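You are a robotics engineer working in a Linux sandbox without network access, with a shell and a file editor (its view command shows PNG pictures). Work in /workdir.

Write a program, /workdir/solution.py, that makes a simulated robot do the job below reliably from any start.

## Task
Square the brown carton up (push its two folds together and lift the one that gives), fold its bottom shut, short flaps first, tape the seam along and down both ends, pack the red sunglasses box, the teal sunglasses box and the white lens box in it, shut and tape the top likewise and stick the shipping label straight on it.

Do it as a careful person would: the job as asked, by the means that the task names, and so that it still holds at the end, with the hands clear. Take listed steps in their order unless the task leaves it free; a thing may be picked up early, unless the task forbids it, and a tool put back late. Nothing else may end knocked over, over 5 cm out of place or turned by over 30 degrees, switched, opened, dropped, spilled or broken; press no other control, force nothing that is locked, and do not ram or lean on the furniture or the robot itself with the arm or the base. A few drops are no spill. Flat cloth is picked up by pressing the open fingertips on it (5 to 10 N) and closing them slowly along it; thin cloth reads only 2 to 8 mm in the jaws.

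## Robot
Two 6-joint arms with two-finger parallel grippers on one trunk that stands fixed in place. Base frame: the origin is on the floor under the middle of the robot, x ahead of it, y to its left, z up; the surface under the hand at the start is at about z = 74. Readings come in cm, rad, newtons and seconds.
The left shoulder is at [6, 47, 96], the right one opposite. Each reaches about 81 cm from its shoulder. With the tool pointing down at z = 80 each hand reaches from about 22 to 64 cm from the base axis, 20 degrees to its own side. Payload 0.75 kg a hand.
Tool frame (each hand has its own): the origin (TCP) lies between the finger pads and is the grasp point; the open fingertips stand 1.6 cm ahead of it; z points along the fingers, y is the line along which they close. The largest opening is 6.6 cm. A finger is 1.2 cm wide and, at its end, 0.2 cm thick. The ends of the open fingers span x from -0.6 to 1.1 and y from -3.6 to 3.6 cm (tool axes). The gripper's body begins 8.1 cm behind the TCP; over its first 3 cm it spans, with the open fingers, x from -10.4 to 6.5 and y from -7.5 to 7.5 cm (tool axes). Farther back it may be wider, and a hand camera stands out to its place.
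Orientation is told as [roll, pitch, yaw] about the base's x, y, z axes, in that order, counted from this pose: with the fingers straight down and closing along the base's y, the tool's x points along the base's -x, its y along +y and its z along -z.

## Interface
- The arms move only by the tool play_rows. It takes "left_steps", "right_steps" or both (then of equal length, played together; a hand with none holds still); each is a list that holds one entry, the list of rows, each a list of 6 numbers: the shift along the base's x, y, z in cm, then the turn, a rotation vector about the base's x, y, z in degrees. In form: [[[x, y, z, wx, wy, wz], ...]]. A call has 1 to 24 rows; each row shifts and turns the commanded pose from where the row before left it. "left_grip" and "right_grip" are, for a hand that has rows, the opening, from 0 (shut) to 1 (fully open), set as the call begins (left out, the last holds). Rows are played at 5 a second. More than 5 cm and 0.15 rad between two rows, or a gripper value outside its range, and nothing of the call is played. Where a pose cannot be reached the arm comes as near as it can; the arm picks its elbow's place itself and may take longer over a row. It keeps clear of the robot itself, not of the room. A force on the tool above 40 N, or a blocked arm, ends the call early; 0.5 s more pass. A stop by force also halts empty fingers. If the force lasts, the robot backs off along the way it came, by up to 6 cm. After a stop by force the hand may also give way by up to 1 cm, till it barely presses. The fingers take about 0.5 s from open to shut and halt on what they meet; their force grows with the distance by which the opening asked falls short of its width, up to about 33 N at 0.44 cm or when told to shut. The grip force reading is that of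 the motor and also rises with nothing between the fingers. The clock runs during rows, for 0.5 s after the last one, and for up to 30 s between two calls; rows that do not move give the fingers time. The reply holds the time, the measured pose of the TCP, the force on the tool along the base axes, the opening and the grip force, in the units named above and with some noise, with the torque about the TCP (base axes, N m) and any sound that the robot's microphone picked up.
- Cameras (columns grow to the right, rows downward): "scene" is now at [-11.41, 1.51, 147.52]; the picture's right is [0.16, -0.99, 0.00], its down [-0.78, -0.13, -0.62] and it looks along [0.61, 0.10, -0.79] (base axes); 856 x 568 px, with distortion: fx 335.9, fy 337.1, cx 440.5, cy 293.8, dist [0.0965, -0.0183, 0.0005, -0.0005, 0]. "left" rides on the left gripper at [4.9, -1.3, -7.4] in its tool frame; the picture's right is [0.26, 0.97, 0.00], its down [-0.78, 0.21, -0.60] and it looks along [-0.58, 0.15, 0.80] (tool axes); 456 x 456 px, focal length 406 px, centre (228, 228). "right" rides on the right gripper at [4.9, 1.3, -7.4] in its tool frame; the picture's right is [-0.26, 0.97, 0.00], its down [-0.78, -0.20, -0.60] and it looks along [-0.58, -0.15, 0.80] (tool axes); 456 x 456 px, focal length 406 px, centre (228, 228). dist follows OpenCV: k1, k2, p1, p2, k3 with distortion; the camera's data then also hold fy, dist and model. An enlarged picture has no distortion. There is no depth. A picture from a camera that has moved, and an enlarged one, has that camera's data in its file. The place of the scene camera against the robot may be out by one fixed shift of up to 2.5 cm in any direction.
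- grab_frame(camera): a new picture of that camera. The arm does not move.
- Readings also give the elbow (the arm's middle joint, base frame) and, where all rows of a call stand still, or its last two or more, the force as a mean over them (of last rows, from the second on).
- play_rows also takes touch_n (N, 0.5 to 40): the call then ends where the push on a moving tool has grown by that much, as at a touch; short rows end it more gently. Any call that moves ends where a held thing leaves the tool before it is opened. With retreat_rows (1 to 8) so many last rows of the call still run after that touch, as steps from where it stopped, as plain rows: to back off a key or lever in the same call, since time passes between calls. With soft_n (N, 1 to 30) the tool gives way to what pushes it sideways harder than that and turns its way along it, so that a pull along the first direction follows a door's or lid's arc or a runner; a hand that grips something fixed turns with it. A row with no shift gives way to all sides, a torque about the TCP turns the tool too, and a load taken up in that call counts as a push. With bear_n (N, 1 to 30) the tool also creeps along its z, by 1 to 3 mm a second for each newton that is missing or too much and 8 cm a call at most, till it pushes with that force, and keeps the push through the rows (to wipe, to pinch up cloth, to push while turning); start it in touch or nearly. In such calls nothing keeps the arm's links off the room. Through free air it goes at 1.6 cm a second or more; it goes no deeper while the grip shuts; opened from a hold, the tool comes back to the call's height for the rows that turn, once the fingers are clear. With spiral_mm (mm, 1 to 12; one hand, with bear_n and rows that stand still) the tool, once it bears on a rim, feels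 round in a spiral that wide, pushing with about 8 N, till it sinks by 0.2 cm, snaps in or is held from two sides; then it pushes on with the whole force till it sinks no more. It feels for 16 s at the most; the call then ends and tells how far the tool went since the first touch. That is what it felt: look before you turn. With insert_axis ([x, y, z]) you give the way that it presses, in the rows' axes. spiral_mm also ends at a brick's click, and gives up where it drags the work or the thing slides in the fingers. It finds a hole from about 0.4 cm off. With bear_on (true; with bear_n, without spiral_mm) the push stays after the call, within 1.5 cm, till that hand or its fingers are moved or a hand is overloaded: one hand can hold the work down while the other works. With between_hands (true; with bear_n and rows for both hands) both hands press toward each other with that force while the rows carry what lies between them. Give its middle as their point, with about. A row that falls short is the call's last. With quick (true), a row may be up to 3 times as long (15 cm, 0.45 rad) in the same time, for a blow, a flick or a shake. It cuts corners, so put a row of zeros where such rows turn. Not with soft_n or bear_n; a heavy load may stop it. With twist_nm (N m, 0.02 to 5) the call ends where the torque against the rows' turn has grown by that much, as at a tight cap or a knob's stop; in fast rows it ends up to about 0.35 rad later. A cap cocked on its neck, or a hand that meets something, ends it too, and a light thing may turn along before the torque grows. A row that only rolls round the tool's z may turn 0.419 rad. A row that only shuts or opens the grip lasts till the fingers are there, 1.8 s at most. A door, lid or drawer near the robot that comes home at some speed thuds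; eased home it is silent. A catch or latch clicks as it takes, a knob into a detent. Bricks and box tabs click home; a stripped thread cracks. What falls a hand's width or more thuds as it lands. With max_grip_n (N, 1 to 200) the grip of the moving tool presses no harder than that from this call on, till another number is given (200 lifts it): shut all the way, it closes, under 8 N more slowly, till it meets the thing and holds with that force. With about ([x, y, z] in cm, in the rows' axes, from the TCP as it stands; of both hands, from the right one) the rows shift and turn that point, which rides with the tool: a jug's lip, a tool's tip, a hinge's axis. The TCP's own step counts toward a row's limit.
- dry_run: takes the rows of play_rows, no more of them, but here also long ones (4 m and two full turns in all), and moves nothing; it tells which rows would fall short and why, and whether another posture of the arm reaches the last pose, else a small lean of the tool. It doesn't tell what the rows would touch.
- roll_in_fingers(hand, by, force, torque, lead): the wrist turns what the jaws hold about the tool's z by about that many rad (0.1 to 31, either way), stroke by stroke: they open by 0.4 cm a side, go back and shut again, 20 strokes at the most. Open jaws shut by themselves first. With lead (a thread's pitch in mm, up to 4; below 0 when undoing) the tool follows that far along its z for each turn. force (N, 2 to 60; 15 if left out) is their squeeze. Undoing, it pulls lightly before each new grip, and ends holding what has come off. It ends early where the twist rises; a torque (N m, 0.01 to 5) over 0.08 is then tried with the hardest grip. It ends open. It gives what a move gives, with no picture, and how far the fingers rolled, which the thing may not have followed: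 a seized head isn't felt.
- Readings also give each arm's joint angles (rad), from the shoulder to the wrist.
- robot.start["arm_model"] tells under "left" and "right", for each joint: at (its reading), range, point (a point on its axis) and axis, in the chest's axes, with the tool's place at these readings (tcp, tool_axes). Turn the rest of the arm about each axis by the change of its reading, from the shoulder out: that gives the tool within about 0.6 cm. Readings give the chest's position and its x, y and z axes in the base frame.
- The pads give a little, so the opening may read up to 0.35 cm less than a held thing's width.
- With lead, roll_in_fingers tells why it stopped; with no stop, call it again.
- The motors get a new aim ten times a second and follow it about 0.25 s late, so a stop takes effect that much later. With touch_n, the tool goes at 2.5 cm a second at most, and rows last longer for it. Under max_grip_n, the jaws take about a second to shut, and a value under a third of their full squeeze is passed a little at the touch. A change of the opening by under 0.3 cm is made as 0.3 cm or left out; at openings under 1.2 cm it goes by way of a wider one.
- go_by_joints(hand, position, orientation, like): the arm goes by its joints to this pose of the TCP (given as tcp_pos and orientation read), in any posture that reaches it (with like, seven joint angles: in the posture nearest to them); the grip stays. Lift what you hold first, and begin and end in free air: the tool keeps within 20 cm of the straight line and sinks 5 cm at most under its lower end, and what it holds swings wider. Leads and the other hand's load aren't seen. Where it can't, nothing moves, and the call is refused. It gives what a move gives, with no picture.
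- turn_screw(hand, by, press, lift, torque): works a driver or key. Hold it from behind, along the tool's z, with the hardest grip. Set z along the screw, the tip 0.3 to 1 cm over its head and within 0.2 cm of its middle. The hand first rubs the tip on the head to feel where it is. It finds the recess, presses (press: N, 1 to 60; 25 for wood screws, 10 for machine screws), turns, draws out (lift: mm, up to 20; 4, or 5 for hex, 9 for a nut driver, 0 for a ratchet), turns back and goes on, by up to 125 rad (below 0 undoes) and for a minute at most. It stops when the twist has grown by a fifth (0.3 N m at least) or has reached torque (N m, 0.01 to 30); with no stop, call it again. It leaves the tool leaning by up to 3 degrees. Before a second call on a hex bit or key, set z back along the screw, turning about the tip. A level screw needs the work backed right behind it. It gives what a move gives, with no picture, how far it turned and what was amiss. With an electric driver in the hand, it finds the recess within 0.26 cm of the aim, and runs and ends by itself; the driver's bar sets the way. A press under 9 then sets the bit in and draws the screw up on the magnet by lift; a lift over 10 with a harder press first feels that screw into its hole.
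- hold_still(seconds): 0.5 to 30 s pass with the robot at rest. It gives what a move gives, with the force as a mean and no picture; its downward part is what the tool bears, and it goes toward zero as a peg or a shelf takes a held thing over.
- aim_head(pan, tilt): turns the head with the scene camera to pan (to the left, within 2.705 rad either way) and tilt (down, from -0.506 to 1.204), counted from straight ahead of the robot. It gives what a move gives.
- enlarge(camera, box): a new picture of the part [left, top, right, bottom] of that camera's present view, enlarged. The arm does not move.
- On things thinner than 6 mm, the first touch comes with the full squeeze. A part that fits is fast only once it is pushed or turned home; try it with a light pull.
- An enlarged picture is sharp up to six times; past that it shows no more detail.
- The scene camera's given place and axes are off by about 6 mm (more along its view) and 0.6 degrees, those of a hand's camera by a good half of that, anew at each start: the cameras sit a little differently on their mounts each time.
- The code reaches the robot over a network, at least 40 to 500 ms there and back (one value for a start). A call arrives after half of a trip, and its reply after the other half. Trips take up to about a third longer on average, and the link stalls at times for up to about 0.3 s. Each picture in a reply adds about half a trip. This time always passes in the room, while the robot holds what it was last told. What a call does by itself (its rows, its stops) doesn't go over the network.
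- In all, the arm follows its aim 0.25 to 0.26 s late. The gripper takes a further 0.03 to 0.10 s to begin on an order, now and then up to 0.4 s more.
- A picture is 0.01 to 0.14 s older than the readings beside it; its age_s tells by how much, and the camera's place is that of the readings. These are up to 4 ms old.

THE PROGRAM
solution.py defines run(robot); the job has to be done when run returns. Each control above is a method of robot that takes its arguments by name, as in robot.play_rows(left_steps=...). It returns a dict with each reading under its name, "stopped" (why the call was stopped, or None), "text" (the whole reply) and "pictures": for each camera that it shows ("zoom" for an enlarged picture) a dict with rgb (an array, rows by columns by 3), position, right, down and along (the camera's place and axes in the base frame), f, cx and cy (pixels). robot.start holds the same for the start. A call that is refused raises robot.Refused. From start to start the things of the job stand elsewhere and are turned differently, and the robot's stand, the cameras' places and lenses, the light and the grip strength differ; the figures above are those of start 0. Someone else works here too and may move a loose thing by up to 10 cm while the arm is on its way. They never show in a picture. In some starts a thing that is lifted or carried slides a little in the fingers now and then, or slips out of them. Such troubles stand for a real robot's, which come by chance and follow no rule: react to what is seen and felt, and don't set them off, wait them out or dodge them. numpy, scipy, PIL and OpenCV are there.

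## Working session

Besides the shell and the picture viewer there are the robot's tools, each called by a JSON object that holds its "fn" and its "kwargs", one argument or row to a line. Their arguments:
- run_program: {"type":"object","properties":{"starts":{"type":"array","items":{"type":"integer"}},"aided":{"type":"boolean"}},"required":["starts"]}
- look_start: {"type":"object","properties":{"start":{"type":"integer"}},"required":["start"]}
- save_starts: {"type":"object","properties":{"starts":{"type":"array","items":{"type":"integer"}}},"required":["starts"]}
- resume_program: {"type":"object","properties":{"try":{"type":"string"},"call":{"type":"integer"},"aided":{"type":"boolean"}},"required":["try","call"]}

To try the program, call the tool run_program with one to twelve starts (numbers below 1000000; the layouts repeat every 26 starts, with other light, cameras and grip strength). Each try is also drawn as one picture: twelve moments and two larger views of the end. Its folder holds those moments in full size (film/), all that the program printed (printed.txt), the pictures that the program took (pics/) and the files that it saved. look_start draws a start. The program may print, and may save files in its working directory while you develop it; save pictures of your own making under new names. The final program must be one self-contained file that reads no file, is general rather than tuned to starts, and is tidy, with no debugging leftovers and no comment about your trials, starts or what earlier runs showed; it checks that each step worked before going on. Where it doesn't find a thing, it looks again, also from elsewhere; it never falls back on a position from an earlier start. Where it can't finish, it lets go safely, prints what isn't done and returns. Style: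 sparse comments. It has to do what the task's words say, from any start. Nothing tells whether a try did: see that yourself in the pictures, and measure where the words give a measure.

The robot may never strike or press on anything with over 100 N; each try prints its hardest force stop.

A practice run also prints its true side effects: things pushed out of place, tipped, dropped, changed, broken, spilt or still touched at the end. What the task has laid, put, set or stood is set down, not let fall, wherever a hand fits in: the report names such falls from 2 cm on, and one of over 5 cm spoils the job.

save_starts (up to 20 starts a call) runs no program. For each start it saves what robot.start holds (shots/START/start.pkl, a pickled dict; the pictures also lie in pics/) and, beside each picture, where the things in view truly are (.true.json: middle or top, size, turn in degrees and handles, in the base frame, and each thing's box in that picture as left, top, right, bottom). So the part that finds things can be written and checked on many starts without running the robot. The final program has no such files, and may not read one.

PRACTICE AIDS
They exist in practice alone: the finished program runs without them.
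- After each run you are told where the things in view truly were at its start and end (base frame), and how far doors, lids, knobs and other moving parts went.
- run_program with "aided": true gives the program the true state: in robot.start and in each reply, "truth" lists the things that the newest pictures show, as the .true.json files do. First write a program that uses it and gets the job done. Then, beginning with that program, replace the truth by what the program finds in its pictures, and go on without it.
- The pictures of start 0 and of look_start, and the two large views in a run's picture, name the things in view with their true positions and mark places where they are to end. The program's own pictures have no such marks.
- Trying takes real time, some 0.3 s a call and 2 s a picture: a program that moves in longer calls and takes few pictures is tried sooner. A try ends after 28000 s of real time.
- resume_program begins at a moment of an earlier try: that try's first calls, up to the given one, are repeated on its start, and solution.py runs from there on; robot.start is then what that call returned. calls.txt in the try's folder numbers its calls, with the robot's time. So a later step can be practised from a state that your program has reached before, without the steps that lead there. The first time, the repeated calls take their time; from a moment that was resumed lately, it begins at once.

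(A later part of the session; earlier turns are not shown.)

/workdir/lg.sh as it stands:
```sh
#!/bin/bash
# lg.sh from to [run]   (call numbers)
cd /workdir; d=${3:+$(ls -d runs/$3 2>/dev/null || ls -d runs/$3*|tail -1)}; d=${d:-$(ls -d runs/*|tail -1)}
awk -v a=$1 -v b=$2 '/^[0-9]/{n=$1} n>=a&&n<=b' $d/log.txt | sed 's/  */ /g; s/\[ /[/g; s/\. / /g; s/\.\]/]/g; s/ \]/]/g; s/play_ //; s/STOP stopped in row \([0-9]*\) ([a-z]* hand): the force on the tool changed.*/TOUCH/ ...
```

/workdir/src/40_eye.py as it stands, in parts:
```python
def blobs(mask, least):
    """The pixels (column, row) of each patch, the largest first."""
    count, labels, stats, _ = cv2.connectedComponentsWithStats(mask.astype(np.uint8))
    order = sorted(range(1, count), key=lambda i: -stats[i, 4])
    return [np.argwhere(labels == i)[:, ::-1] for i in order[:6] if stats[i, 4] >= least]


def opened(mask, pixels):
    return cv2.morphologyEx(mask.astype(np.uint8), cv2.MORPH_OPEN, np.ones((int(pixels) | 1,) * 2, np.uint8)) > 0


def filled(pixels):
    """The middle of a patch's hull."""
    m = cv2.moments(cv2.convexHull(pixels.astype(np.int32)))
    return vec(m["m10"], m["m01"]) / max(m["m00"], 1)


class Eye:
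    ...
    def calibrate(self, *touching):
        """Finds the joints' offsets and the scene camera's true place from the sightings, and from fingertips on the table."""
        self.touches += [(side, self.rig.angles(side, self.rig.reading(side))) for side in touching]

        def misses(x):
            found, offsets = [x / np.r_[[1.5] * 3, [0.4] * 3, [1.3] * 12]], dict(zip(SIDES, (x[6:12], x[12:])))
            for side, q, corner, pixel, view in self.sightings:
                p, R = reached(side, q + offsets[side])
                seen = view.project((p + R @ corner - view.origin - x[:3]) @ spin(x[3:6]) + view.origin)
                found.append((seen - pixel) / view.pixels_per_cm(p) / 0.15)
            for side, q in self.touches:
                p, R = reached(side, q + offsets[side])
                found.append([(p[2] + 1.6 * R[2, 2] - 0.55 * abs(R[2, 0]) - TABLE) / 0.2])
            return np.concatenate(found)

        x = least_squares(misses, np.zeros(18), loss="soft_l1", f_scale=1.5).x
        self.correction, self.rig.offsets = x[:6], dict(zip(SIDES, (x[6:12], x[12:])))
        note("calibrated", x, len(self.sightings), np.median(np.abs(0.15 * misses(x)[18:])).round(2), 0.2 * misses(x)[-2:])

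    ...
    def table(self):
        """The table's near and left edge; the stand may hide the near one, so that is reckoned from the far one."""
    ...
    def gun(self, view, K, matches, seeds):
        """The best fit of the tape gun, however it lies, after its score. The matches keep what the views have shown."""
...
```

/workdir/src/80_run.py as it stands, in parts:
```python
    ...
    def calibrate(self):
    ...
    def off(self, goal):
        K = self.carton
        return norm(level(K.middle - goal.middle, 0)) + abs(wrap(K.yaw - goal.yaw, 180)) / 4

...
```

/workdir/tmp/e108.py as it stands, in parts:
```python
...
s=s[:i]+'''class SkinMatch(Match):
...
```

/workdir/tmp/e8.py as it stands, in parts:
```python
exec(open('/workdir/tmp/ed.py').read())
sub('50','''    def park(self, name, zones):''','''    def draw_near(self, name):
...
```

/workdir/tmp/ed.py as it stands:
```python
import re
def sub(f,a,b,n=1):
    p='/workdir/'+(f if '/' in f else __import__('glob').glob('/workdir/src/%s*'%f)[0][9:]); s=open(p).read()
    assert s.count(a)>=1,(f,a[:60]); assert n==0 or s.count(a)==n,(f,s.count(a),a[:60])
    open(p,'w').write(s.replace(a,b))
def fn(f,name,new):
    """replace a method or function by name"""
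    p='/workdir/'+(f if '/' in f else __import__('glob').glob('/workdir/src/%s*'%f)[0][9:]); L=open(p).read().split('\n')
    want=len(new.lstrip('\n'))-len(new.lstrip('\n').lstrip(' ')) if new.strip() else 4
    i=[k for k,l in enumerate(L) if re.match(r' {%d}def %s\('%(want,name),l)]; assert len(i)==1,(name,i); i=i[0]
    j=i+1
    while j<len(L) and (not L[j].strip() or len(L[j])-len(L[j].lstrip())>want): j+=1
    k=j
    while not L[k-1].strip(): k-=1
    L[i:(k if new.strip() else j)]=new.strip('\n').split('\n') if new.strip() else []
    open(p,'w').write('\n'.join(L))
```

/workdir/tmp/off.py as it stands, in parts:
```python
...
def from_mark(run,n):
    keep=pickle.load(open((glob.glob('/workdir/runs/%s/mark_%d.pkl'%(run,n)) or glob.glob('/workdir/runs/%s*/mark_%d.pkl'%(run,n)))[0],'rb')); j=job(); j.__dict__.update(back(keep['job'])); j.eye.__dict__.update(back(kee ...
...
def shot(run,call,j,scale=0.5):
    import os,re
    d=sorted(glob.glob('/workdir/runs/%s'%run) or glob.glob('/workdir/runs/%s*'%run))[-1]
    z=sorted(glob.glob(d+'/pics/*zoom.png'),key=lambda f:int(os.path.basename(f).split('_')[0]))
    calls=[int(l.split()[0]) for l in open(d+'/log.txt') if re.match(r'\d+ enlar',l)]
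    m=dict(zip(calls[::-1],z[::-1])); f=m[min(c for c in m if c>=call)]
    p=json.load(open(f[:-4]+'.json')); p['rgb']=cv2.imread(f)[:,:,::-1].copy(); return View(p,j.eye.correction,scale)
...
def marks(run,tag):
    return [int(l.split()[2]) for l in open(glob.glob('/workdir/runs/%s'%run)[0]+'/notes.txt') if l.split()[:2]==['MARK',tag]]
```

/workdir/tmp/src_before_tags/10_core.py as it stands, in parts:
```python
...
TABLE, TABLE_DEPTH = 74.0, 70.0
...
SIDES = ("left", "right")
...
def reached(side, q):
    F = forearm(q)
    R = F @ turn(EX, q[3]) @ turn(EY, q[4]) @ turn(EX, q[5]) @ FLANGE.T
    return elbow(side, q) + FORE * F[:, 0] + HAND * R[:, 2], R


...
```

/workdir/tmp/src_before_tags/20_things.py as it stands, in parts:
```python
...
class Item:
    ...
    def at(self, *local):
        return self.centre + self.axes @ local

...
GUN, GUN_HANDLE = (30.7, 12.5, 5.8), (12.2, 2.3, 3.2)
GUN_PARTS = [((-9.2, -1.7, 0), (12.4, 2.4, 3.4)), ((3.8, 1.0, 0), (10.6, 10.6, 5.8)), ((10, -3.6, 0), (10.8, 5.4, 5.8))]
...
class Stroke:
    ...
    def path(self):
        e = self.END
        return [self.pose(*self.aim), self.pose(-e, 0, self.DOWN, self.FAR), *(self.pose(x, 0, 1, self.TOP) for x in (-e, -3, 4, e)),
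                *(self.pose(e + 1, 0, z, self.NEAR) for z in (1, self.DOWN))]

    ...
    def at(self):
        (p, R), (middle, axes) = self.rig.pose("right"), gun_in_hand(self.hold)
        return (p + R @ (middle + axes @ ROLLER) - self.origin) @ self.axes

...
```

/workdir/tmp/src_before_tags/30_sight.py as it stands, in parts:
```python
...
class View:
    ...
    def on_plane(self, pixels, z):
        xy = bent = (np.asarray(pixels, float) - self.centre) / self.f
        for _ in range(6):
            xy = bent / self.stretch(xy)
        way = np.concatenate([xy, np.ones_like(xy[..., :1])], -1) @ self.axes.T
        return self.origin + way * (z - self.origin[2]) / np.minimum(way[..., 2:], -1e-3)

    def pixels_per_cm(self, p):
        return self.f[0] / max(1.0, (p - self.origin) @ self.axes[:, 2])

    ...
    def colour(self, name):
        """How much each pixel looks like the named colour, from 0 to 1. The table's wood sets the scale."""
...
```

```bash
cd /workdir && python3 - <<'E'
exec(open('/workdir/tmp/ed.py').read())
sub('40','''        """Finds the joints' offsets and the scene camera's true place from the sightings, and from fingertips on the table."""
''','''        """Finds the joints' offsets and the scene camera's true place from the sightings, and from fingertips on the table.

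        Sightings that disagree with the others are dropped."""
''')
sub('40','''        x = least_squares(misses, np.zeros(18), loss="soft_l1", f_scale=1.5).x
''','''        while True:
            x = least_squares(misses, np.zeros(18), loss="soft_l1", f_scale=1.5).x
            errors = np.hypot(*misses(x)[18:18 + 2 * len(self.sightings)].reshape(-1, 2).T)
            if errors.max(initial=0) < 4.5:
                break
            del self.sightings[int(np.argmax(errors))]
''')
E
cat > tmp/c2.py <<'E'
exec(open('/workdir/tmp/off.py').read())
import os
np.set_printoptions(precision=1)
for d in sorted(glob.glob('/workdir/runs/10[5-8]_*')+glob.glob('/workdir/runs/110_*')):
    run=os.path.basename(d)
    try: j=from_mark(run,marks(run,'prepare')[-1])
    except Exception as ex: continue
    e=j.eye; T=e.touches; n0=[sum(s[0]==k for s in e.sightings) for k in SIDES]; e.touches=[]
    e.calibrate(); z=[]
    for side,q in T[:2]:
        p,R=reached(side,q+j.rig.offsets[side]); z.append(p[2]+1.6*R[2,2]-0.55*abs(R[2,0])-TABLE)
    print(run,n0,[sum(s[0]==k for s in e.sightings) for k in SIDES],np.array(z),j.rig.offsets['left'])
E
python3 tmp/c2.py
```

```text
105_start25 [11, 12] [11, 12] [0.3 0. ] [-0.8 -0.1 -0.2  0.7  0.1  0.2]
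105_start26 [14, 14] [13, 14] [0.4 0.1] [ 0.3 -0.3 -0.3 -1.   0.7  0.2]
105_start27 [14, 14] [14, 14] [0.4 0.2] [-0.1 -0.4 -0.3 -0.3 -0.2 -0. ]
105_start29 [10, 13] [10, 13] [0.1 0.2] [-1.2  0.1  0.1  2.  -2.5 -0.1]
105_start34 [14, 13] [14, 13] [ 0.1 -0.1] [-0.7  0.2  0.1  3.4  1.8  0.2]
105_start36 [14, 14] [12, 14] [0.7 0. ] [ 1.1 -0.4 -0.6 -1.6  0.7  0.2]
105_start41 [10, 12] [10, 12] [-0.   0.4] [-2.1 -0.2  0.7  3.5 -1.8 -0.2]
105_start42 [14, 14] [14, 14] [0.6 0.3] [-0.1 -0.8 -0.1  1.6  0.9  0. ]
105_start45 [13, 11] [13, 11] [0.3 0.5] [-2.  -0.3  0.3  5.4  0.5 -0. ]
105_start47 [13, 14] [13, 14] [0.9 0.2] [-1.8 -0.7 -0.2  3.6 -0.9  0.1]
105_start49 [13, 13] [13, 13] [0.5 0.3] [-0.4 -0.2 -0.4 -0.  -2.  -0.1]
105_start54 [13, 14] [13, 14] [0.7 0.4] [-0.8 -0.6 -0.3  4.   0.5 -0.1]
108_start60 [14, 14] [14, 14] [0.8 0.1] [-0.9 -0.5  0.2  3.6  1.5  0.2]
108_start61 [10, 14] [9, 14] [0.2 0.1] [ 0.3  0.  -0.2 -0.9  1.7 -0.1]
108_start62 [12, 14] [11, 14] [0.7 0.1] [ 1.2 -0.4 -0.8 -1.5  0.7  0.2]
108_start63 [9, 14] [8, 14] [0.4 0.3] [-3.3  0.  -0.6  5.8 -3.6 -0.1]
108_start64 [11, 13] [11, 13] [0.4 0.4] [ 0.3 -0.4  0.2 -0.1 -0.6 -0.1]
108_start65 [11, 14] [11, 14] [0.5 0.3] [-0.8 -0.6  0.1  1.8 -2.1 -0.1]
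108_start66 [10, 13] [10, 13] [0.1 0.3] [ 1.2 -0.3  0.4 -2.5  0.6 -0.1]
108_start67 [9, 13] [9, 13] [0.2 0.4] [-2.3 -0.3  0.2  3.6 -1.9 -0. ]
108_start68 [14, 14] [14, 14] [0.7 0.3] [-0.1 -0.8 -0.1  1.6  0.9  0. ]
108_start69 [14, 14] [14, 14] [0.6 0.2] [ 0.9 -0.9  0.4 -0.6  2.2 -0.1]
108_start70 [13, 12] [13, 12] [0.4 0.2] [ 0.2 -0.6  0.4 -1.7 -0.7 -0. ]
108_start71 [12, 14] [11, 14] [0.8 0.2] [-2.3 -0.6 -0.2  5.8  0.2 -0.2]
110_start72 [13, 14] [12, 14] [0.5 0.5] [-1.5 -0.2 -0.3  3.3 -0.5 -0. ]
110_start73 [11, 14] [11, 14] [0.8 0.4] [-2.  -0.5 -0.3  3.2 -1.   0.1]
110_start74 [12, 14] [12, 14] [0.  0.1] [ 0.3  0.3 -0.6 -0.8 -0.8  0.2]
110_start75 [13, 14] [13, 14] [0.4 0.4] [-0.3 -0.1 -0.3  0.  -2.   0. ]
110_start76 [11, 13] [8, 13] [0.8 0.1] [-0.6 -0.5 -0.6 -0.6 -1.4 -0. ]
110_start77 [9, 13] [7, 12] [-0.2] [-0.7 -0.4  0.3  1.  -0.2  0.1]
110_start78 [13, 14] [13, 14] [0.3 0.2] [ 0.4 -0.1 -0.2 -1.2  0.8  0. ]
110_start79 [13, 13] [11, 13] [0.4 0.3] [ 0.1 -0.3 -0.2 -0.5 -0.1  0. ]
110_start80 [13, 14] [11, 14] [0.6 0.3] [-0.8 -0.4 -0.3  3.8  0.5 -0.1]
110_start81 [11, 14] [11, 14] [0.2 0.1] [-1.2  0.   0.1  2.  -2.4 -0. ]
110_start82 [14, 13] [13, 13] [0.4 0.5] [-0.7 -0.1 -0.6  3.2  2.   0.1]
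110_start83 [14, 14] [14, 14] [0.3 0.2] [ 1.3 -0.5  0.  -2.5  1.   0.2]
```

```bash
cd /workdir && sed -n 1,135p src/60_tape.py; W=130 ./lg.sh 612 634 110_start78
```

```text
    # ------------------------------------------------------------ the tape

    def take_gun(self):
        rig = self.rig
        gun, options = self.items["gun"], []
        for twist in range(-12, 13, 4) if gun.roll == 0 else ():
            at = gun.at(*GUN_GRIP), turn(EZ, twist) @ gun.axes @ GUN_TAKEN
            options.append((abs(twist) / 25, [shifted(at, z * EZ) for z in (15, 9, 0)]))
        path = self.plan("right", options, self.around("gun"), 4.6)
        self.enter("right", path[1:], 4.6)
        if self.reach_down("right", path[2], 7) and norm(self.eye.hub_error(self.eye.zoom(gun.centre, 20), gun)) < 1.2:
            rig.settle("right", path[2][0])
            rig.grip("right", 0, max_grip_n=200)
            note("gap gun", rig.gap("right"))
        if abs(rig.gap("right") - GUN_HANDLE[1]) > 0.7:
            rig.grip("right", 4.6)
            rig.nudge("right", 9 * EZ, speed=4)
            raise Trouble("the tape gun isn't where it was")
        self.gun_place = self.gun_place or (gun, rig.aim["right"])
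        del self.items["gun"]
        self.source["right"] = None
        rig.nudge("right", 15 * EZ, speed=4)
        middle, axes = gun_in_hand(GUN_HOLD)
        rig.load["right"] = np.c_[middle + GUN_BALLS[:, :3] @ axes.T, GUN_BALLS[:, 3]]

    def return_gun(self):
        rig, (gun, at) = self.rig, self.gun_place
        self.enter("right", [shifted(at, 15 * EZ), at])
        rig.move({"right": shifted(at, 6 * EZ)}, speed=4)
        rig.move({"right": at}, speed=2)
        self.eye.show("gun down", gun.centre, 16)
        rig.grip("right", 4.6)
        rig.load["right"], self.items["gun"] = NO_LOAD, gun
        rig.nudge("right", 10 * EZ, speed=4)

    def gun_astray(self):
        self.find_gun()
        gun, home = self.items["gun"], self.gun_place[0] if self.gun_place else self.items["gun"]
        return gun.roll != 0 or norm(gun.centre - home.centre) > 4.5 or abs(wrap(gun.yaw - home.yaw)) > 24

    def fetch_gun(self):
        """Draws a fallen gun toward its place by the handle, and rolls it toward the side that it has to lie on."""
        gun, blocks, grasps, options = self.items["gun"], self.around("gun"), [], []
        home, roll, rise = self.gun_place[0] if self.gun_place else gun, gun.roll / 2 if gun.rise else gun.roll, max(gun.rise, 0)
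        if gun.roll == 180:
            with suppress(NoPlan):
                return self.flip_gun(home)
        for x, lean, q, aside in product((-5.5, -9), range(-45, 38, 15), (1, -1), (0, -18, 18)):
            R = tool(sin(lean + gun.rise) * heading(gun.yaw) - cos(lean + gun.rise) * EZ, q * gun.axes[:, 2 if gun.rise else 1])
            grasp, skew = ((vec(x, -1.7, 0), gun.axes.T @ turn(gun.axes[:, 0], t) @ R) for t in (0, aside))
            if clearance(arm_balls("right", *gun.held(skew), OPEN), gun.blocks()[1:]) > 0:
                grasps.append((abs(lean - 10) / 60 - x / 8 + abs(aside) / 12 + 1.5 * self.done.count((x, lean, q)), grasp, skew, (x, lean, q)))
        for share, yaw in product((1, 0.7, 0.4), range(-180, 181, 30)):
            turning = wrap(home.yaw - gun.yaw) + yaw
            way = [resting_gun(gun.centre + t * share * (home.centre - gun.centre), gun.yaw + s * turning, gun.roll, gun.rise + t * (rise - gun.rise))
                   for t, s in ((0, 0), (0.35, 0.1), (0.7, 0.4), (0.9, 0.7), (1, 1))]
            rolled = [resting_gun(way[-1].centre, way[-1].yaw, r, rise) for r in np.linspace(gun.roll, roll, 3)[1:]]
            room = min(distance(g.centre + GUN_BALLS[:, :3] @ g.axes.T, b).min() for g in way[2:] + rolled for b in blocks) - 3
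            for cost, grasp, skew, name in grasps if abs(turning) < 200 else ():
                path = [gun.held(skew, z) for z in (9, 0, 0, 2.5)] + [g.held(grasp, 2.5) for g in way[1:]] + [g.held(grasp, 1) for g in rolled]
                cost += 3 * (1 - share) + abs(yaw) / (150 if gun.roll else 40) + max(0, 2 - room)
                options.append((cost, path + [backed(path[-1], 8)], name))
        path, name = self.plan("right", options, blocks, 5.0)
        if not self.lead_gun(path):
            self.done.append(name)

    def flip_gun(self, home):
        """Raises the handle of a gun that lies on its hub, and rolls it on its head past the edge, so that it sinks onto the other side.

        The handle then lies on the hand, which has to back out beyond its end."""
        gun, blocks, options = self.items["gun"], self.around("gun"), []
        for share, yaw, k, roll, rise in product((0, 0.7), range(-90, 91, 30), (1, -1), (25, 38, 50), (-12, -22, -32)):
            way = [resting_gun(gun.centre + s * share * (home.centre - gun.centre), gun.yaw + s * yaw, k * (180 + t * (roll - 180)), t * rise)
                   for s, t in ((0, 0), (0.5, 0.25), (0.9, 0.5), (1, 0.75), (1, 1))]
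            room = min(distance(g.centre + GUN_BALLS[:, :3] @ g.axes.T, b).min() for g in way[2:] for b in blocks) - 3
            for q in (1, -1) if room > 0 else ():
                taken, held = ((GUN_GRIP * (1, 1, -1), gun.axes.T @ tool(sin(lean) * gun.axes[:, 0] - cos(lean) * EZ, q * gun.axes[:, 1])) for lean in (37, 47))
                path = [shifted(gun.held(taken, z), -3.2 * gun.axes[:, 0]) for z in (9, 0)] + [gun.held(taken)]
                path += [g.held(held, z) for g, z in zip(way, (4, 4, 2.5, 1, 0.5))]
                cost = 1 - share + abs(yaw) / 150 + 6 * (1 - way[-1].axes[2, 2]) + max(0, 3 - room) / 2
                options.append((cost, path + [shifted(path[-1], -16 * unit(level(path[-1][1][:, 2], 0)))]))
        self.lead_gun(self.plan("right", options, blocks, 5.0))

    def lead_gun(self, path):
        """Comes down beside the handle, goes on along it to the third pose, grips there and leads the gun through the rest."""
        rig, held = self.rig, False
        self.enter("right", path, OPEN)
        if self.reach_down("right", path[1], 6):
            del self.items["gun"]
            rig.nudge("right", path[2][0] - path[1][0], speed=3)
            rig.grip("right", 0, max_grip_n=200)
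            note("gap gun", rig.gap("right"))
            held = 1 < rig.gap("right") < 4.2
            if held:
                rig.move({"right": path[3:-1]}, speed=6, turning=20)
                self.eye.show("led", path[-2][0], 24)
            rig.grip("right", OPEN)
        rig.nudge("right", path[-1][0] - path[-2][0] if held else -8 * rig.aim["right"][1][:, 2], speed=5)
        return held

    def hold_seam(self, stroke):
        """Presses both long flaps shut with the left fingers, near the end that is taped last."""
        rig, (way, across, _) = self.rig, stroke.axes.T
        gun = np.vstack([rig.balls("right", stroke.pose(x, 0, 1, stroke.TOP), 2.2) for x in (-13, -7, -2)])
        options = []
        for lean, q, x in product((20, 30, 40, 50), (1, -1), (7, 8.5, 10)):
            R = tool(-cos(lean) * EZ - sin(lean) * way, q * across)
            options.append((lean / 60 + (x - 7) / 6, [tip(stroke.place(x, 0, z), R) for z in (9, 3, 0)]))
        hold = self.plan("left", options, self.around("carton"), OPEN, [gun])
        self.enter("left", hold, OPEN)
        rig.move({"left": hold[1]}, speed=5)
        rig.move({"left": shifted(hold[2], 0.5 * EZ)}, speed=3, gaps={"left": 4.0})
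        rig.move({"left": shifted(hold[2], -2.2 * EZ)}, speed=3, gaps={"left": 3.0})
        if rig.tip("left")[2] > stroke.origin[2] + 1.5:
            raise Trouble("the long flaps don't go down")

    def keep_track(self):
        """Follows the carton, whose flaps are shut now, if it has given way to a hand."""
        K = self.carton
        K.flaps = dict.fromkeys(FLAPS, 90.0)
        q = self.eye.carton_moved(K, 0.7)
        if q:
            self.carton = Carton(level(q, K.middle[2]), heading(q[2]), EZ, K.corner, K.flaps)
        return self.carton

    def beside(self, stroke):
        """The left hand's way to hold the carton down beside the seam."""
        rig, (way, across, _) = self.rig, stroke.axes.T
        gun = np.vstack([rig.balls("right", pose) for pose in stroke.path()[3:]])
        options = []
        for lean, aside, q, x in product((20, 30, 40, 50), range(-30, 31, 15), (1, -1), (-3, 0, 3, 6)):
            R = tool(-cos(lean) * EZ + sin(lean) * across + sin(aside) * way, q * way)
            options.append((lean / 80 + abs(aside) / 60, [tip(stroke.place(x, -6.3, z), R) for z in (6.5, 0)]))
        return self.plan("left", options, self.around("carton"), 4.0, [gun])
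612 enlar {camera: scene} 
613 R d[20.5 13.3 -3.7] tip[47.2 -37.7 102.4] F[-3 -0 -1] g6.6 
614 R d[6.3 5 -2.3] tip[53.5 -32.6 100.2] F[-5 -1 -1] g6.6 
615 grab_ {camera: right} 
616 L d[0 0 0] tip[27.1 52.1 106] F[1 0 -0] g6.0 
617 R d[-18.3 -13.4 5] tip[35.9 -46.5 104.6] F[3 0 1] g6.6 
618 R d[-8.6 -4.9 1.1] tip[27.2 -51.9 105.9] F[2 1 2] g6.6 
619 grab_ {camera: scene} 
620 enlar {camera: scene} 
621 R d[19.8 15.4 0.2] tip[46.5 -35.6 106.1] F[-3 0 -2] g6.6 
622 grab_ {camera: right} 
623 R d[-7.6 -4.7 -2.9] tip[39.6 -40.2 102.9] F[4 -1 0] g6.6 
624 grab_ {camera: right} 
625 {right_grip: 0.7} R d[0 -0 -0] tip[39.5 -40.2 102.8] F[2 -0 0] g4.6 
626 go_by {hand: right} R d[0 0 0] tip[42.7 -39.1 84.2] F[0 0 0] g4.6 
627 R d[0 0 0] tip[42.6 -39.2 84.2] F[-0 0 0] g4.6 
628 R d[-0 -0 -2] tip[42.7 -39 82.2] F[2 -1 1] g4.6 
629 R d[-0.1 -0.1 -0.1] tip[42.6 -39 82] F[0 -0 1] g4.6 
630 {touch_n: 9} R d[0 -0.1 -7] tip[42 -39.4 74.8] F[-1 -0 2] g4.6 
631 enlar {camera: scene} 
632 {right_grip: 0.7} R d[0 -0 0] tip[42 -39.4 74.7] F[-1 0 2] g4.6 
633 R d[-0 0.1 9] tip[41.6 -39.6 82.5] F[-0 -1 -1] g4.6 
634 {left_grip: 1.0} L d[0 0 -0] tip[27.1 52.1 106.1] F[-1 0 -0] g6.6 
```

```bash
cd /workdir && grep -n "def hub_error" -B1 -A16 src/40_eye.py; grep -n "def gun" -A44 src/40_eye.py | head -60; python3 tmp/pp.py 2 760 110.78:631 110.78:620 110.78:r624 110.78:660; awk '/^   (gun|MARK)/' runs/110_start78/notes.txt | tail -32 | cut -c1-150 | head -16
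```

```text
165-    @staticmethod
166:    def hub_error(view, gun):
167-        """How far the red hub of a gun that lies on its side is seen from where it should be."""
168-        hub = gun.at(*GUN_PARTS[1][0])
169-        least, errors = 8 * view.pixels_per_cm(hub) ** 2, []
170-        red = blobs(opened(view.colour("red") > 0.5, 3), least)
171-        for ring in blobs(view.colour("orange") > 0.5, least) if not gun.roll else ():
172-            hull = cv2.convexHull(ring.astype(np.int32))
173-            errors += [level(view.on_plane(filled(p), TABLE + GUN[2]) - hub, 0) for p in red if cv2.pointPolygonTest(hull, tuple(filled(p)), False) > 0]
174-        return min(errors, key=norm, default=np.zeros(3))
175-
176-    def behind(self, view, K):
177-        """What the arms and the standing carton hide."""
178-        mask = self.arms(view).astype(np.uint8)
179-        for m, u, v in self.shape(K)(self.row(K)[None])[0][0] if K.corner > 14 else ():
180-            cv2.fillConvexPoly(mask, view.project(np.array([m + u + v, m + u - v, m - u - v, m - u + v])).astype(np.int32), 1)
181-        return mask > 0
182-
194:    def gun(self, view, K, matches, seeds):
195-        """The best fit of the tape gun, however it lies, after its score. The matches keep what the views have shown."""
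196-        best = 0, None
197-        for p in self.spots(view, view.colour("orange") * ~self.behind(view, K), TABLE + 4, 9)[:3] + seeds:
198-            close = self.closer(view, p, 28)
199-            match = SkinMatch(close, p, self.behind(close, K), [m for m in matches if norm(m.view.origin - close.origin) > 1])
200-            fits = [self.fit_gun(match, p, rest) for rest in GUN_RESTS]
201-            score, share, gun = max(fits, key=lambda f: f[0])
202-            note("gun", gun.centre, round(gun.yaw, 1), gun.roll, gun.rise, [(round(f[0]), round(f[1], 2)) for f in fits])
203-            error = self.hub_error(close, gun)
204-            gun.centre += error * (norm(error) < 1.5)
205-            if min(score, 140 * share) > best[0]:
206-                best, matches[:] = (min(score, 140 * share), gun), match.earlier + [match]
207-            if best[0] > GUN_SURE:
208-                break
209-        return best
210-
211:    def gun_held(self, hold):
212-        """How the gun sits in the right hand."""
213-        p, R = self.rig.pose("right")
214-
215-        def shape(holds):
216-            middles, axes = gun_in_hand(holds)
217-            return p + middles @ R.T, R @ axes
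218-
219-        middle, axes = shape(hold)
220-        view = self.zoom(middle + axes @ (7, -1, 0), 14)
221-        match = GunMatch(view, middle, "red", 2, np.zeros(view.rgb.shape[:2], bool))
222-        seen, _, share = match.search(shape, hold, (0.8, 0.5, 5, 6))
223-        note("held", seen, share)
224-        return seen if share > 0.58 and np.abs(seen[2:]).max() < 25 else hold
225-
226-    @staticmethod
227-    def fit_box(match, name, guess, spread, size):
228-        q, score, share = match.search(lambda q: box_panels(q, size, TABLE, name != "white"), guess, spread, 600)
229-        return score * (1.06 if tuple(size) == BOXES[name] else 1), share, Item(q, q[2], size)
230-
231-    def boxes(self, view, names, avoid, K):
232-        """The boxes on the table, on whichever face they lie."""
233-        found = {}
234-        before = self.shape(K)(self.row(K)[None])[0][0] if K.corner > 14 else ()
235-        match = Match(view, vec(45, 10, TABLE), "red", 0.4, self.arms(view), before)
236-        for name in names:
237-            x, y, z = BOXES[name]
238-            likeness = view.colour(name)
239-            match.colour = 0.4 * (2 * likeness - 1)
240-            places = self.spots(view, likeness, TABLE + 3.5, (x + y) / 2.5, avoid)
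241-            fits = [self.fit_box(match, name, (p[0], p[1], 0), (x / 10, x / 10, 60), BOXES[name]) for p in places]
242-            for _, _, item in sorted(fits, key=lambda f: -f[0])[:2]:
243-                close = self.closer(view, item.centre, x / 2 + 5)
244-                fine = Match(close, item.centre, name, 0.4, self.arms(close), before)
245-                sizes = [(x, y, z), (x, z, y)] + [(y, z, x), (z, y, x)] * (x < 10)
246-                fits = [self.fit_box(fine, name, (*item.centre[:2], item.yaw), (0.6, 0.6, 8), size) for size in sizes]
247-                score, share, item = max(fits, key=lambda f: f[0])
248-                note("box", name, item.centre, [(round(f[0]), round(f[1], 2)) for f in fits])
249-                if share > (0.68 if name == "white" or item.size[2] > 6 else 0.5) and score > 1.5 * x and item.centre[0] < self.near + 43:
250-                    found[name] = item
251-                    break
252-        return found
253-
   gun [ 46.04 -37.05  76.9 ] -0.4 0 0 [(76, 0.24), (19, 0.19), (3, 0.18), (14, 0.13), (12, 0.09)]
   gun [ 45.87 -37.04  76.9 ] 0.3 0 0 [(78, 0.24), (19, 0.19), (0, 0.0), (11, 0.11), (22, 0.11)]
   MARK tape 608 t=1216
   gun [ 46.63 -36.71  76.9 ] 1.6 0 0 [(47, 0.53), (22, 0.23), (8, 0.14), (19, 0.22), (23, 0.31)]
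   gun [ 46.5 -36.8  76.9] 1.9 0 0 [(58, 0.3), (15, 0.27), (0, 0.0), (11, 0.19), (31, 0.23)]
   gun [ 45.89 -36.95  76.9 ] 0.3 0 0 [(77, 0.24), (0, 0.0), (3, 0.19), (15, 0.14), (12, 0.09)]
   gun [ 45.84 -36.89  76.9 ] 1.0 0 0 [(76, 0.24), (20, 0.2), (0, 0.0), (12, 0.11), (24, 0.12)]
   MARK tape 638 t=1276
   gun [ 46.71 -36.85  76.9 ] 1.6 0 0 [(48, 0.53), (21, 0.22), (8, 0.15), (20, 0.22), (24, 0.32)]
   gun [ 46.47 -36.61  76.9 ] 2.4 0 0 [(59, 0.3), (15, 0.27), (0, 0.0), (11, 0.18), (31, 0.23)]
   gun [ 45.96 -37.11  76.9 ] -0.5 0 0 [(74, 0.23), (0, 0.0), (3, 0.2), (16, 0.15), (14, 0.1)]
   gun [ 45.85 -37.03  76.9 ] 0.1 0 0 [(78, 0.24), (20, 0.2), (0, 0.0), (13, 0.13), (22, 0.11)]
   MARK tape 667 t=1334
   gun [ 46.69 -36.79  76.9 ] 2.5 0 0 [(47, 0.53), (20, 0.21), (8, 0.16), (20, 0.22), (23, 0.53)]
   gun [ 46.44 -36.89  76.9 ] 1.7 0 0 [(58, 0.3), (13, 0.24), (0, 0.0), (9, 0.15), (27, 0.2)]
   gun [ 46.02 -37.    76.9 ] 0.1 0 0 [(74, 0.23), (0, 0.0), (3, 0.17), (16, 0.16), (13, 0.1)]
```

View /workdir/tmp/m.png

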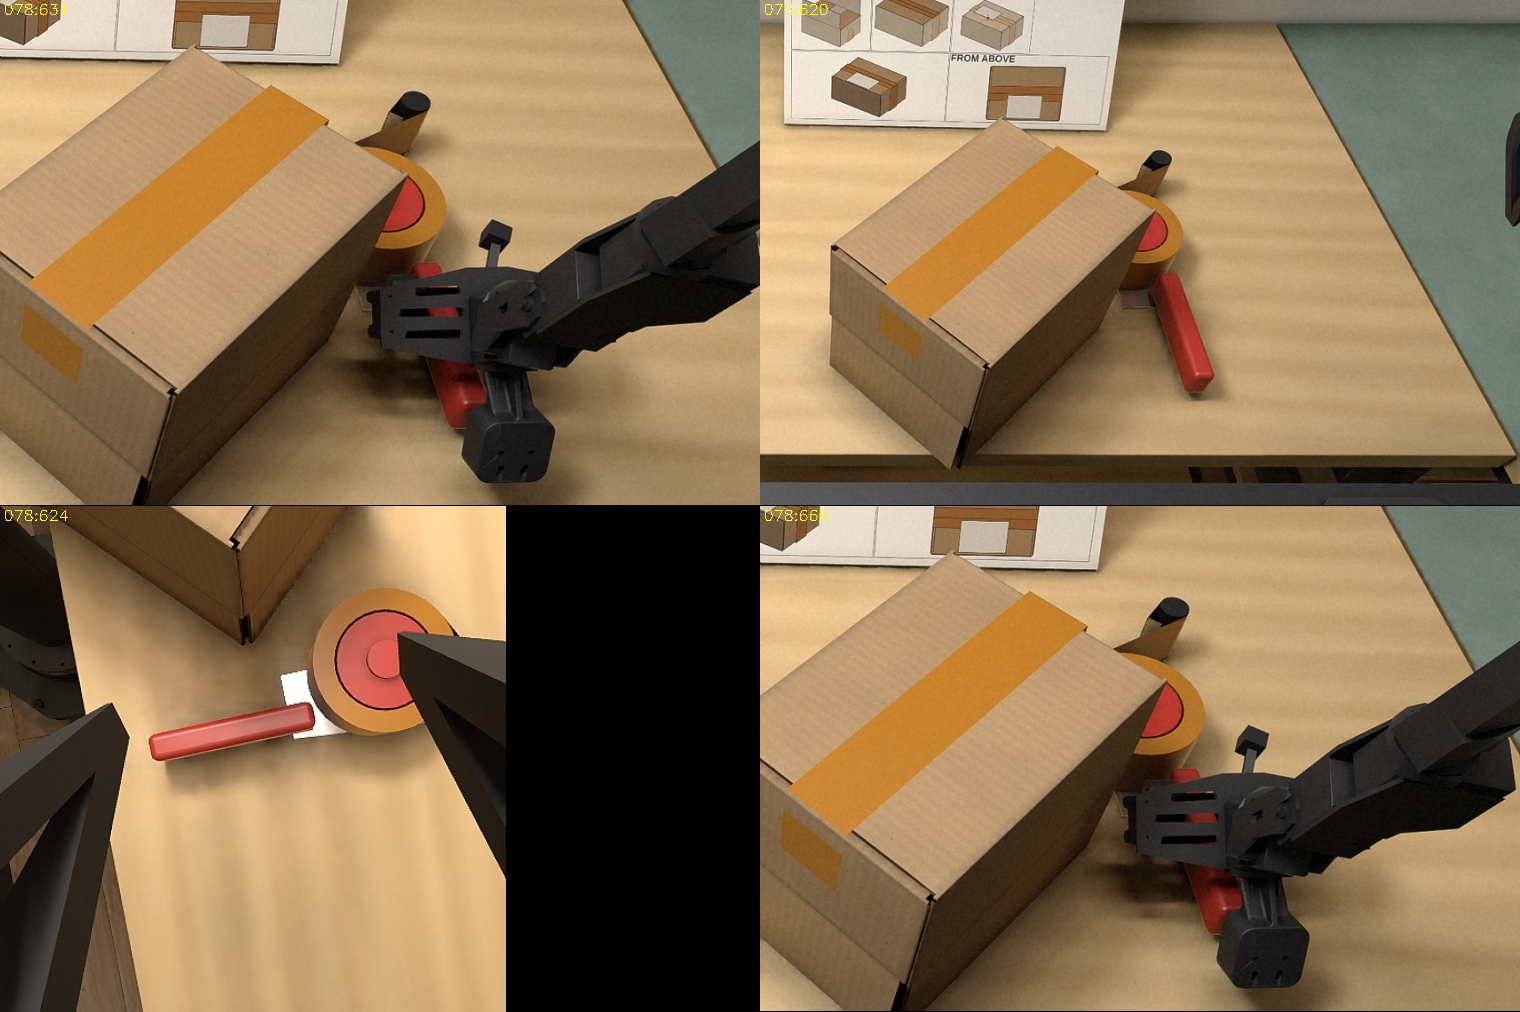

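```bash
cd /workdir && grep -n "def on_plane" -A10 src/30_sight.py; grep -n "GUN_PARTS\b" src/20_things.py; grep -n "^GUN" src/20_things.py | cut -c1-200; cat > tmp/g7.py <<'E'
exec(open('/workdir/tmp/off.py').read())
import re,os
np.set_printoptions(precision=2)
def hubs(view,gun):
    hub = gun.at(*GUN_PARTS[1][0]); least = 4 * view.pixels_per_cm(hub) ** 2; out=[]
    red = blobs(opened(view.colour("red") > 0.5, 3), least)
    for ring in blobs(view.colour("orange") > 0.5, 2*least):
        hull = cv2.convexHull(ring.astype(np.int32))
        for p in red:
            if cv2.pointPolygonTest(hull, tuple(filled(p)), False) > 0:
                rim=np.array([view.on_plane(q,TABLE+GUN[2])[:2] for q in cv2.convexHull(p.astype(np.int32))[:,0].astype(float)])
                c0=view.on_plane(filled(p),TABLE+GUN[2])[:2]
                c=least_squares(lambda c: np.hypot(*(rim-c).T)-3.55,rim.mean(0),loss='soft_l1',f_scale=0.1).x
                out.append(((c0-hub[:2]),(c-hub[:2]),np.median(np.hypot(*(rim-c).T)).round(2),np.hypot(*(rim-c).T).std().round(2)))
    return out
for d in sorted(glob.glob('/workdir/runs/110_*'))+sorted(glob.glob('/workdir/runs/108_*')):
    run=os.path.basename(d); L=[l for l in open(d+'/log.txt') if l[0].isdigit()]
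    ms=marks(run,'tape'); k=0
    for a,b in zip(L,L[1:]):
        if "touch_n" in a and " R " in a and 'g4.6' in a and 'enlar' in b:
            n=int(b.split()[0]); later=[m for m in ms if m>n] 
            if not later: continue
            j=from_mark(run,later[0]); 
            if 'gun' not in j.items: continue
            print(run,n,hubs(shot(run,n,j),j.items['gun'])); k+=1
            if k>=(3 if '78' in run else 1): break
E
python3 tmp/g7.py | sed 's/array//g'
```

```text
38:    def on_plane(self, pixels, z):
39-        xy = bent = (np.asarray(pixels, float) - self.centre) / self.f
40-        for _ in range(6):
41-            xy = bent / self.stretch(xy)
42-        way = np.concatenate([xy, np.ones_like(xy[..., :1])], -1) @ self.axes.T
43-        return self.origin + way * (z - self.origin[2]) / np.minimum(way[..., 2:], -1e-3)
44-
45-    def pixels_per_cm(self, p):
46-        return self.f[0] / max(1.0, (p - self.origin) @ self.axes[:, 2])
47-
48-    def index(self, points):
115:GUN_PARTS = [((-9.2, -1.7, 0), (12.4, 2.4, 3.4)), ((3.8, 1.0, 0), (10.6, 10.6, 5.8)), ((10, -3.6, 0), (10.8, 5.4, 5.8))]
150:    return [block(centre + axes @ at, axes, size) for at, size in GUN_PARTS]
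114:GUN, GUN_HANDLE = (30.7, 12.5, 5.8), (12.2, 2.3, 3.2)
115:GUN_PARTS = [((-9.2, -1.7, 0), (12.4, 2.4, 3.4)), ((3.8, 1.0, 0), (10.6, 10.6, 5.8)), ((10, -3.6, 0), (10.8, 5.4, 5.8))]
116:GUN_BALLS = np.array([(x, -1.7, 0, 1.8) for x in (-14, -10)] + [(3.8 + 2.6 * cos(t), 1 + 2.6 * sin(t), 0, 3.2) for t in range(0, 360, 60)]
121:GUN_GRIP, GUN_TAKEN, GUN_HELD = vec(-4.2, -1.7, -0.5), leaning(0, 37, 180), leaning(0, 49, 180)
122:GUN_HOLD = vec(-0.8, -0.3, -2, 0)
138:GUN_RESTS = (0, 0), (-90, 20.6), (-90, -49.8), (90, 6.9), (180, 0)
139:GUN_SKIN, GUN_SURE = gun_skin(), 70
110_start72 389 [(([-0.  , -0.01]), ([ 0.08, -0.  ]), 3.61, 0.02)]
110_start73 605 [(([-0.01,  0.  ]), ([0.07, 0.  ]), 3.58, 0.03)]
110_start74 544 [(([ 0.73, -0.07]), ([ 0.82, -0.05]), 3.64, 0.03)]
110_start75 462 [(([-0.01, -0.02]), ([ 0.07, -0.01]), 3.61, 0.02)]
110_start76 447 [(([-0.03, -0.01]), ([ 0.07, -0.  ]), 3.58, 0.03)]
110_start78 444 [(([-1.06, -1.82]), ([-0.28,  0.27]), 3.55, 0.14)]
110_start78 601 [(([-1.46, -1.69]), ([-0.18,  0.3 ]), 3.56, 0.55)]
110_start78 631 [(([-1.46, -1.77]), ([-0.22,  0.24]), 3.56, 0.43)]
110_start79 464 [(([ 0.04, -0.02]), ([ 0.12, -0.02]), 3.61, 0.03)]
110_start80 454 [(([-0.02, -0.03]), ([ 0.06, -0.02]), 3.57, 0.03)]
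110_start81 424 [(([-0.02, -0.01]), ([ 0.06, -0.03]), 3.62, 0.03)]
110_start83 428 [(([-0.04, -0.02]), ([ 0.04, -0.02]), 3.59, 0.03)]
108_start60 481 [(([-0.02, -0.01]), ([ 0.06, -0.  ]), 3.6, 0.03)]
108_start61 400 [(([-0.01,  0.03]), ([0.07, 0.03]), 3.61, 0.02)]
108_start62 442 [(([ 0.02, -0.01]), ([ 0.09, -0.02]), 3.59, 0.03)]
108_start63 439 [(([-0.02, -0.02]), ([ 0.05, -0.03]), 3.64, 0.02)]
108_start65 922 [(([0.89, 0.4 ]), ([0.98, 0.41]), 3.6, 0.03)]
108_start66 555 [(([-0.01, -0.01]), ([ 0.07, -0.02]), 3.61, 0.02)]
108_start68 488 [(([ 0.01, -0.  ]), ([ 0.1 , -0.01]), 3.63, 0.02)]
108_start69 429 [(([-0.02,  0.04]), ([0.06, 0.03]), 3.59, 0.03)]
108_start70 432 [(([-0.58,  0.21]), ([-0.49,  0.22]), 3.59, 0.02)]
108_start71 504 [(([-1.34, -1.51]), ([-1.27, -1.51]), 3.59, 0.03)]
```

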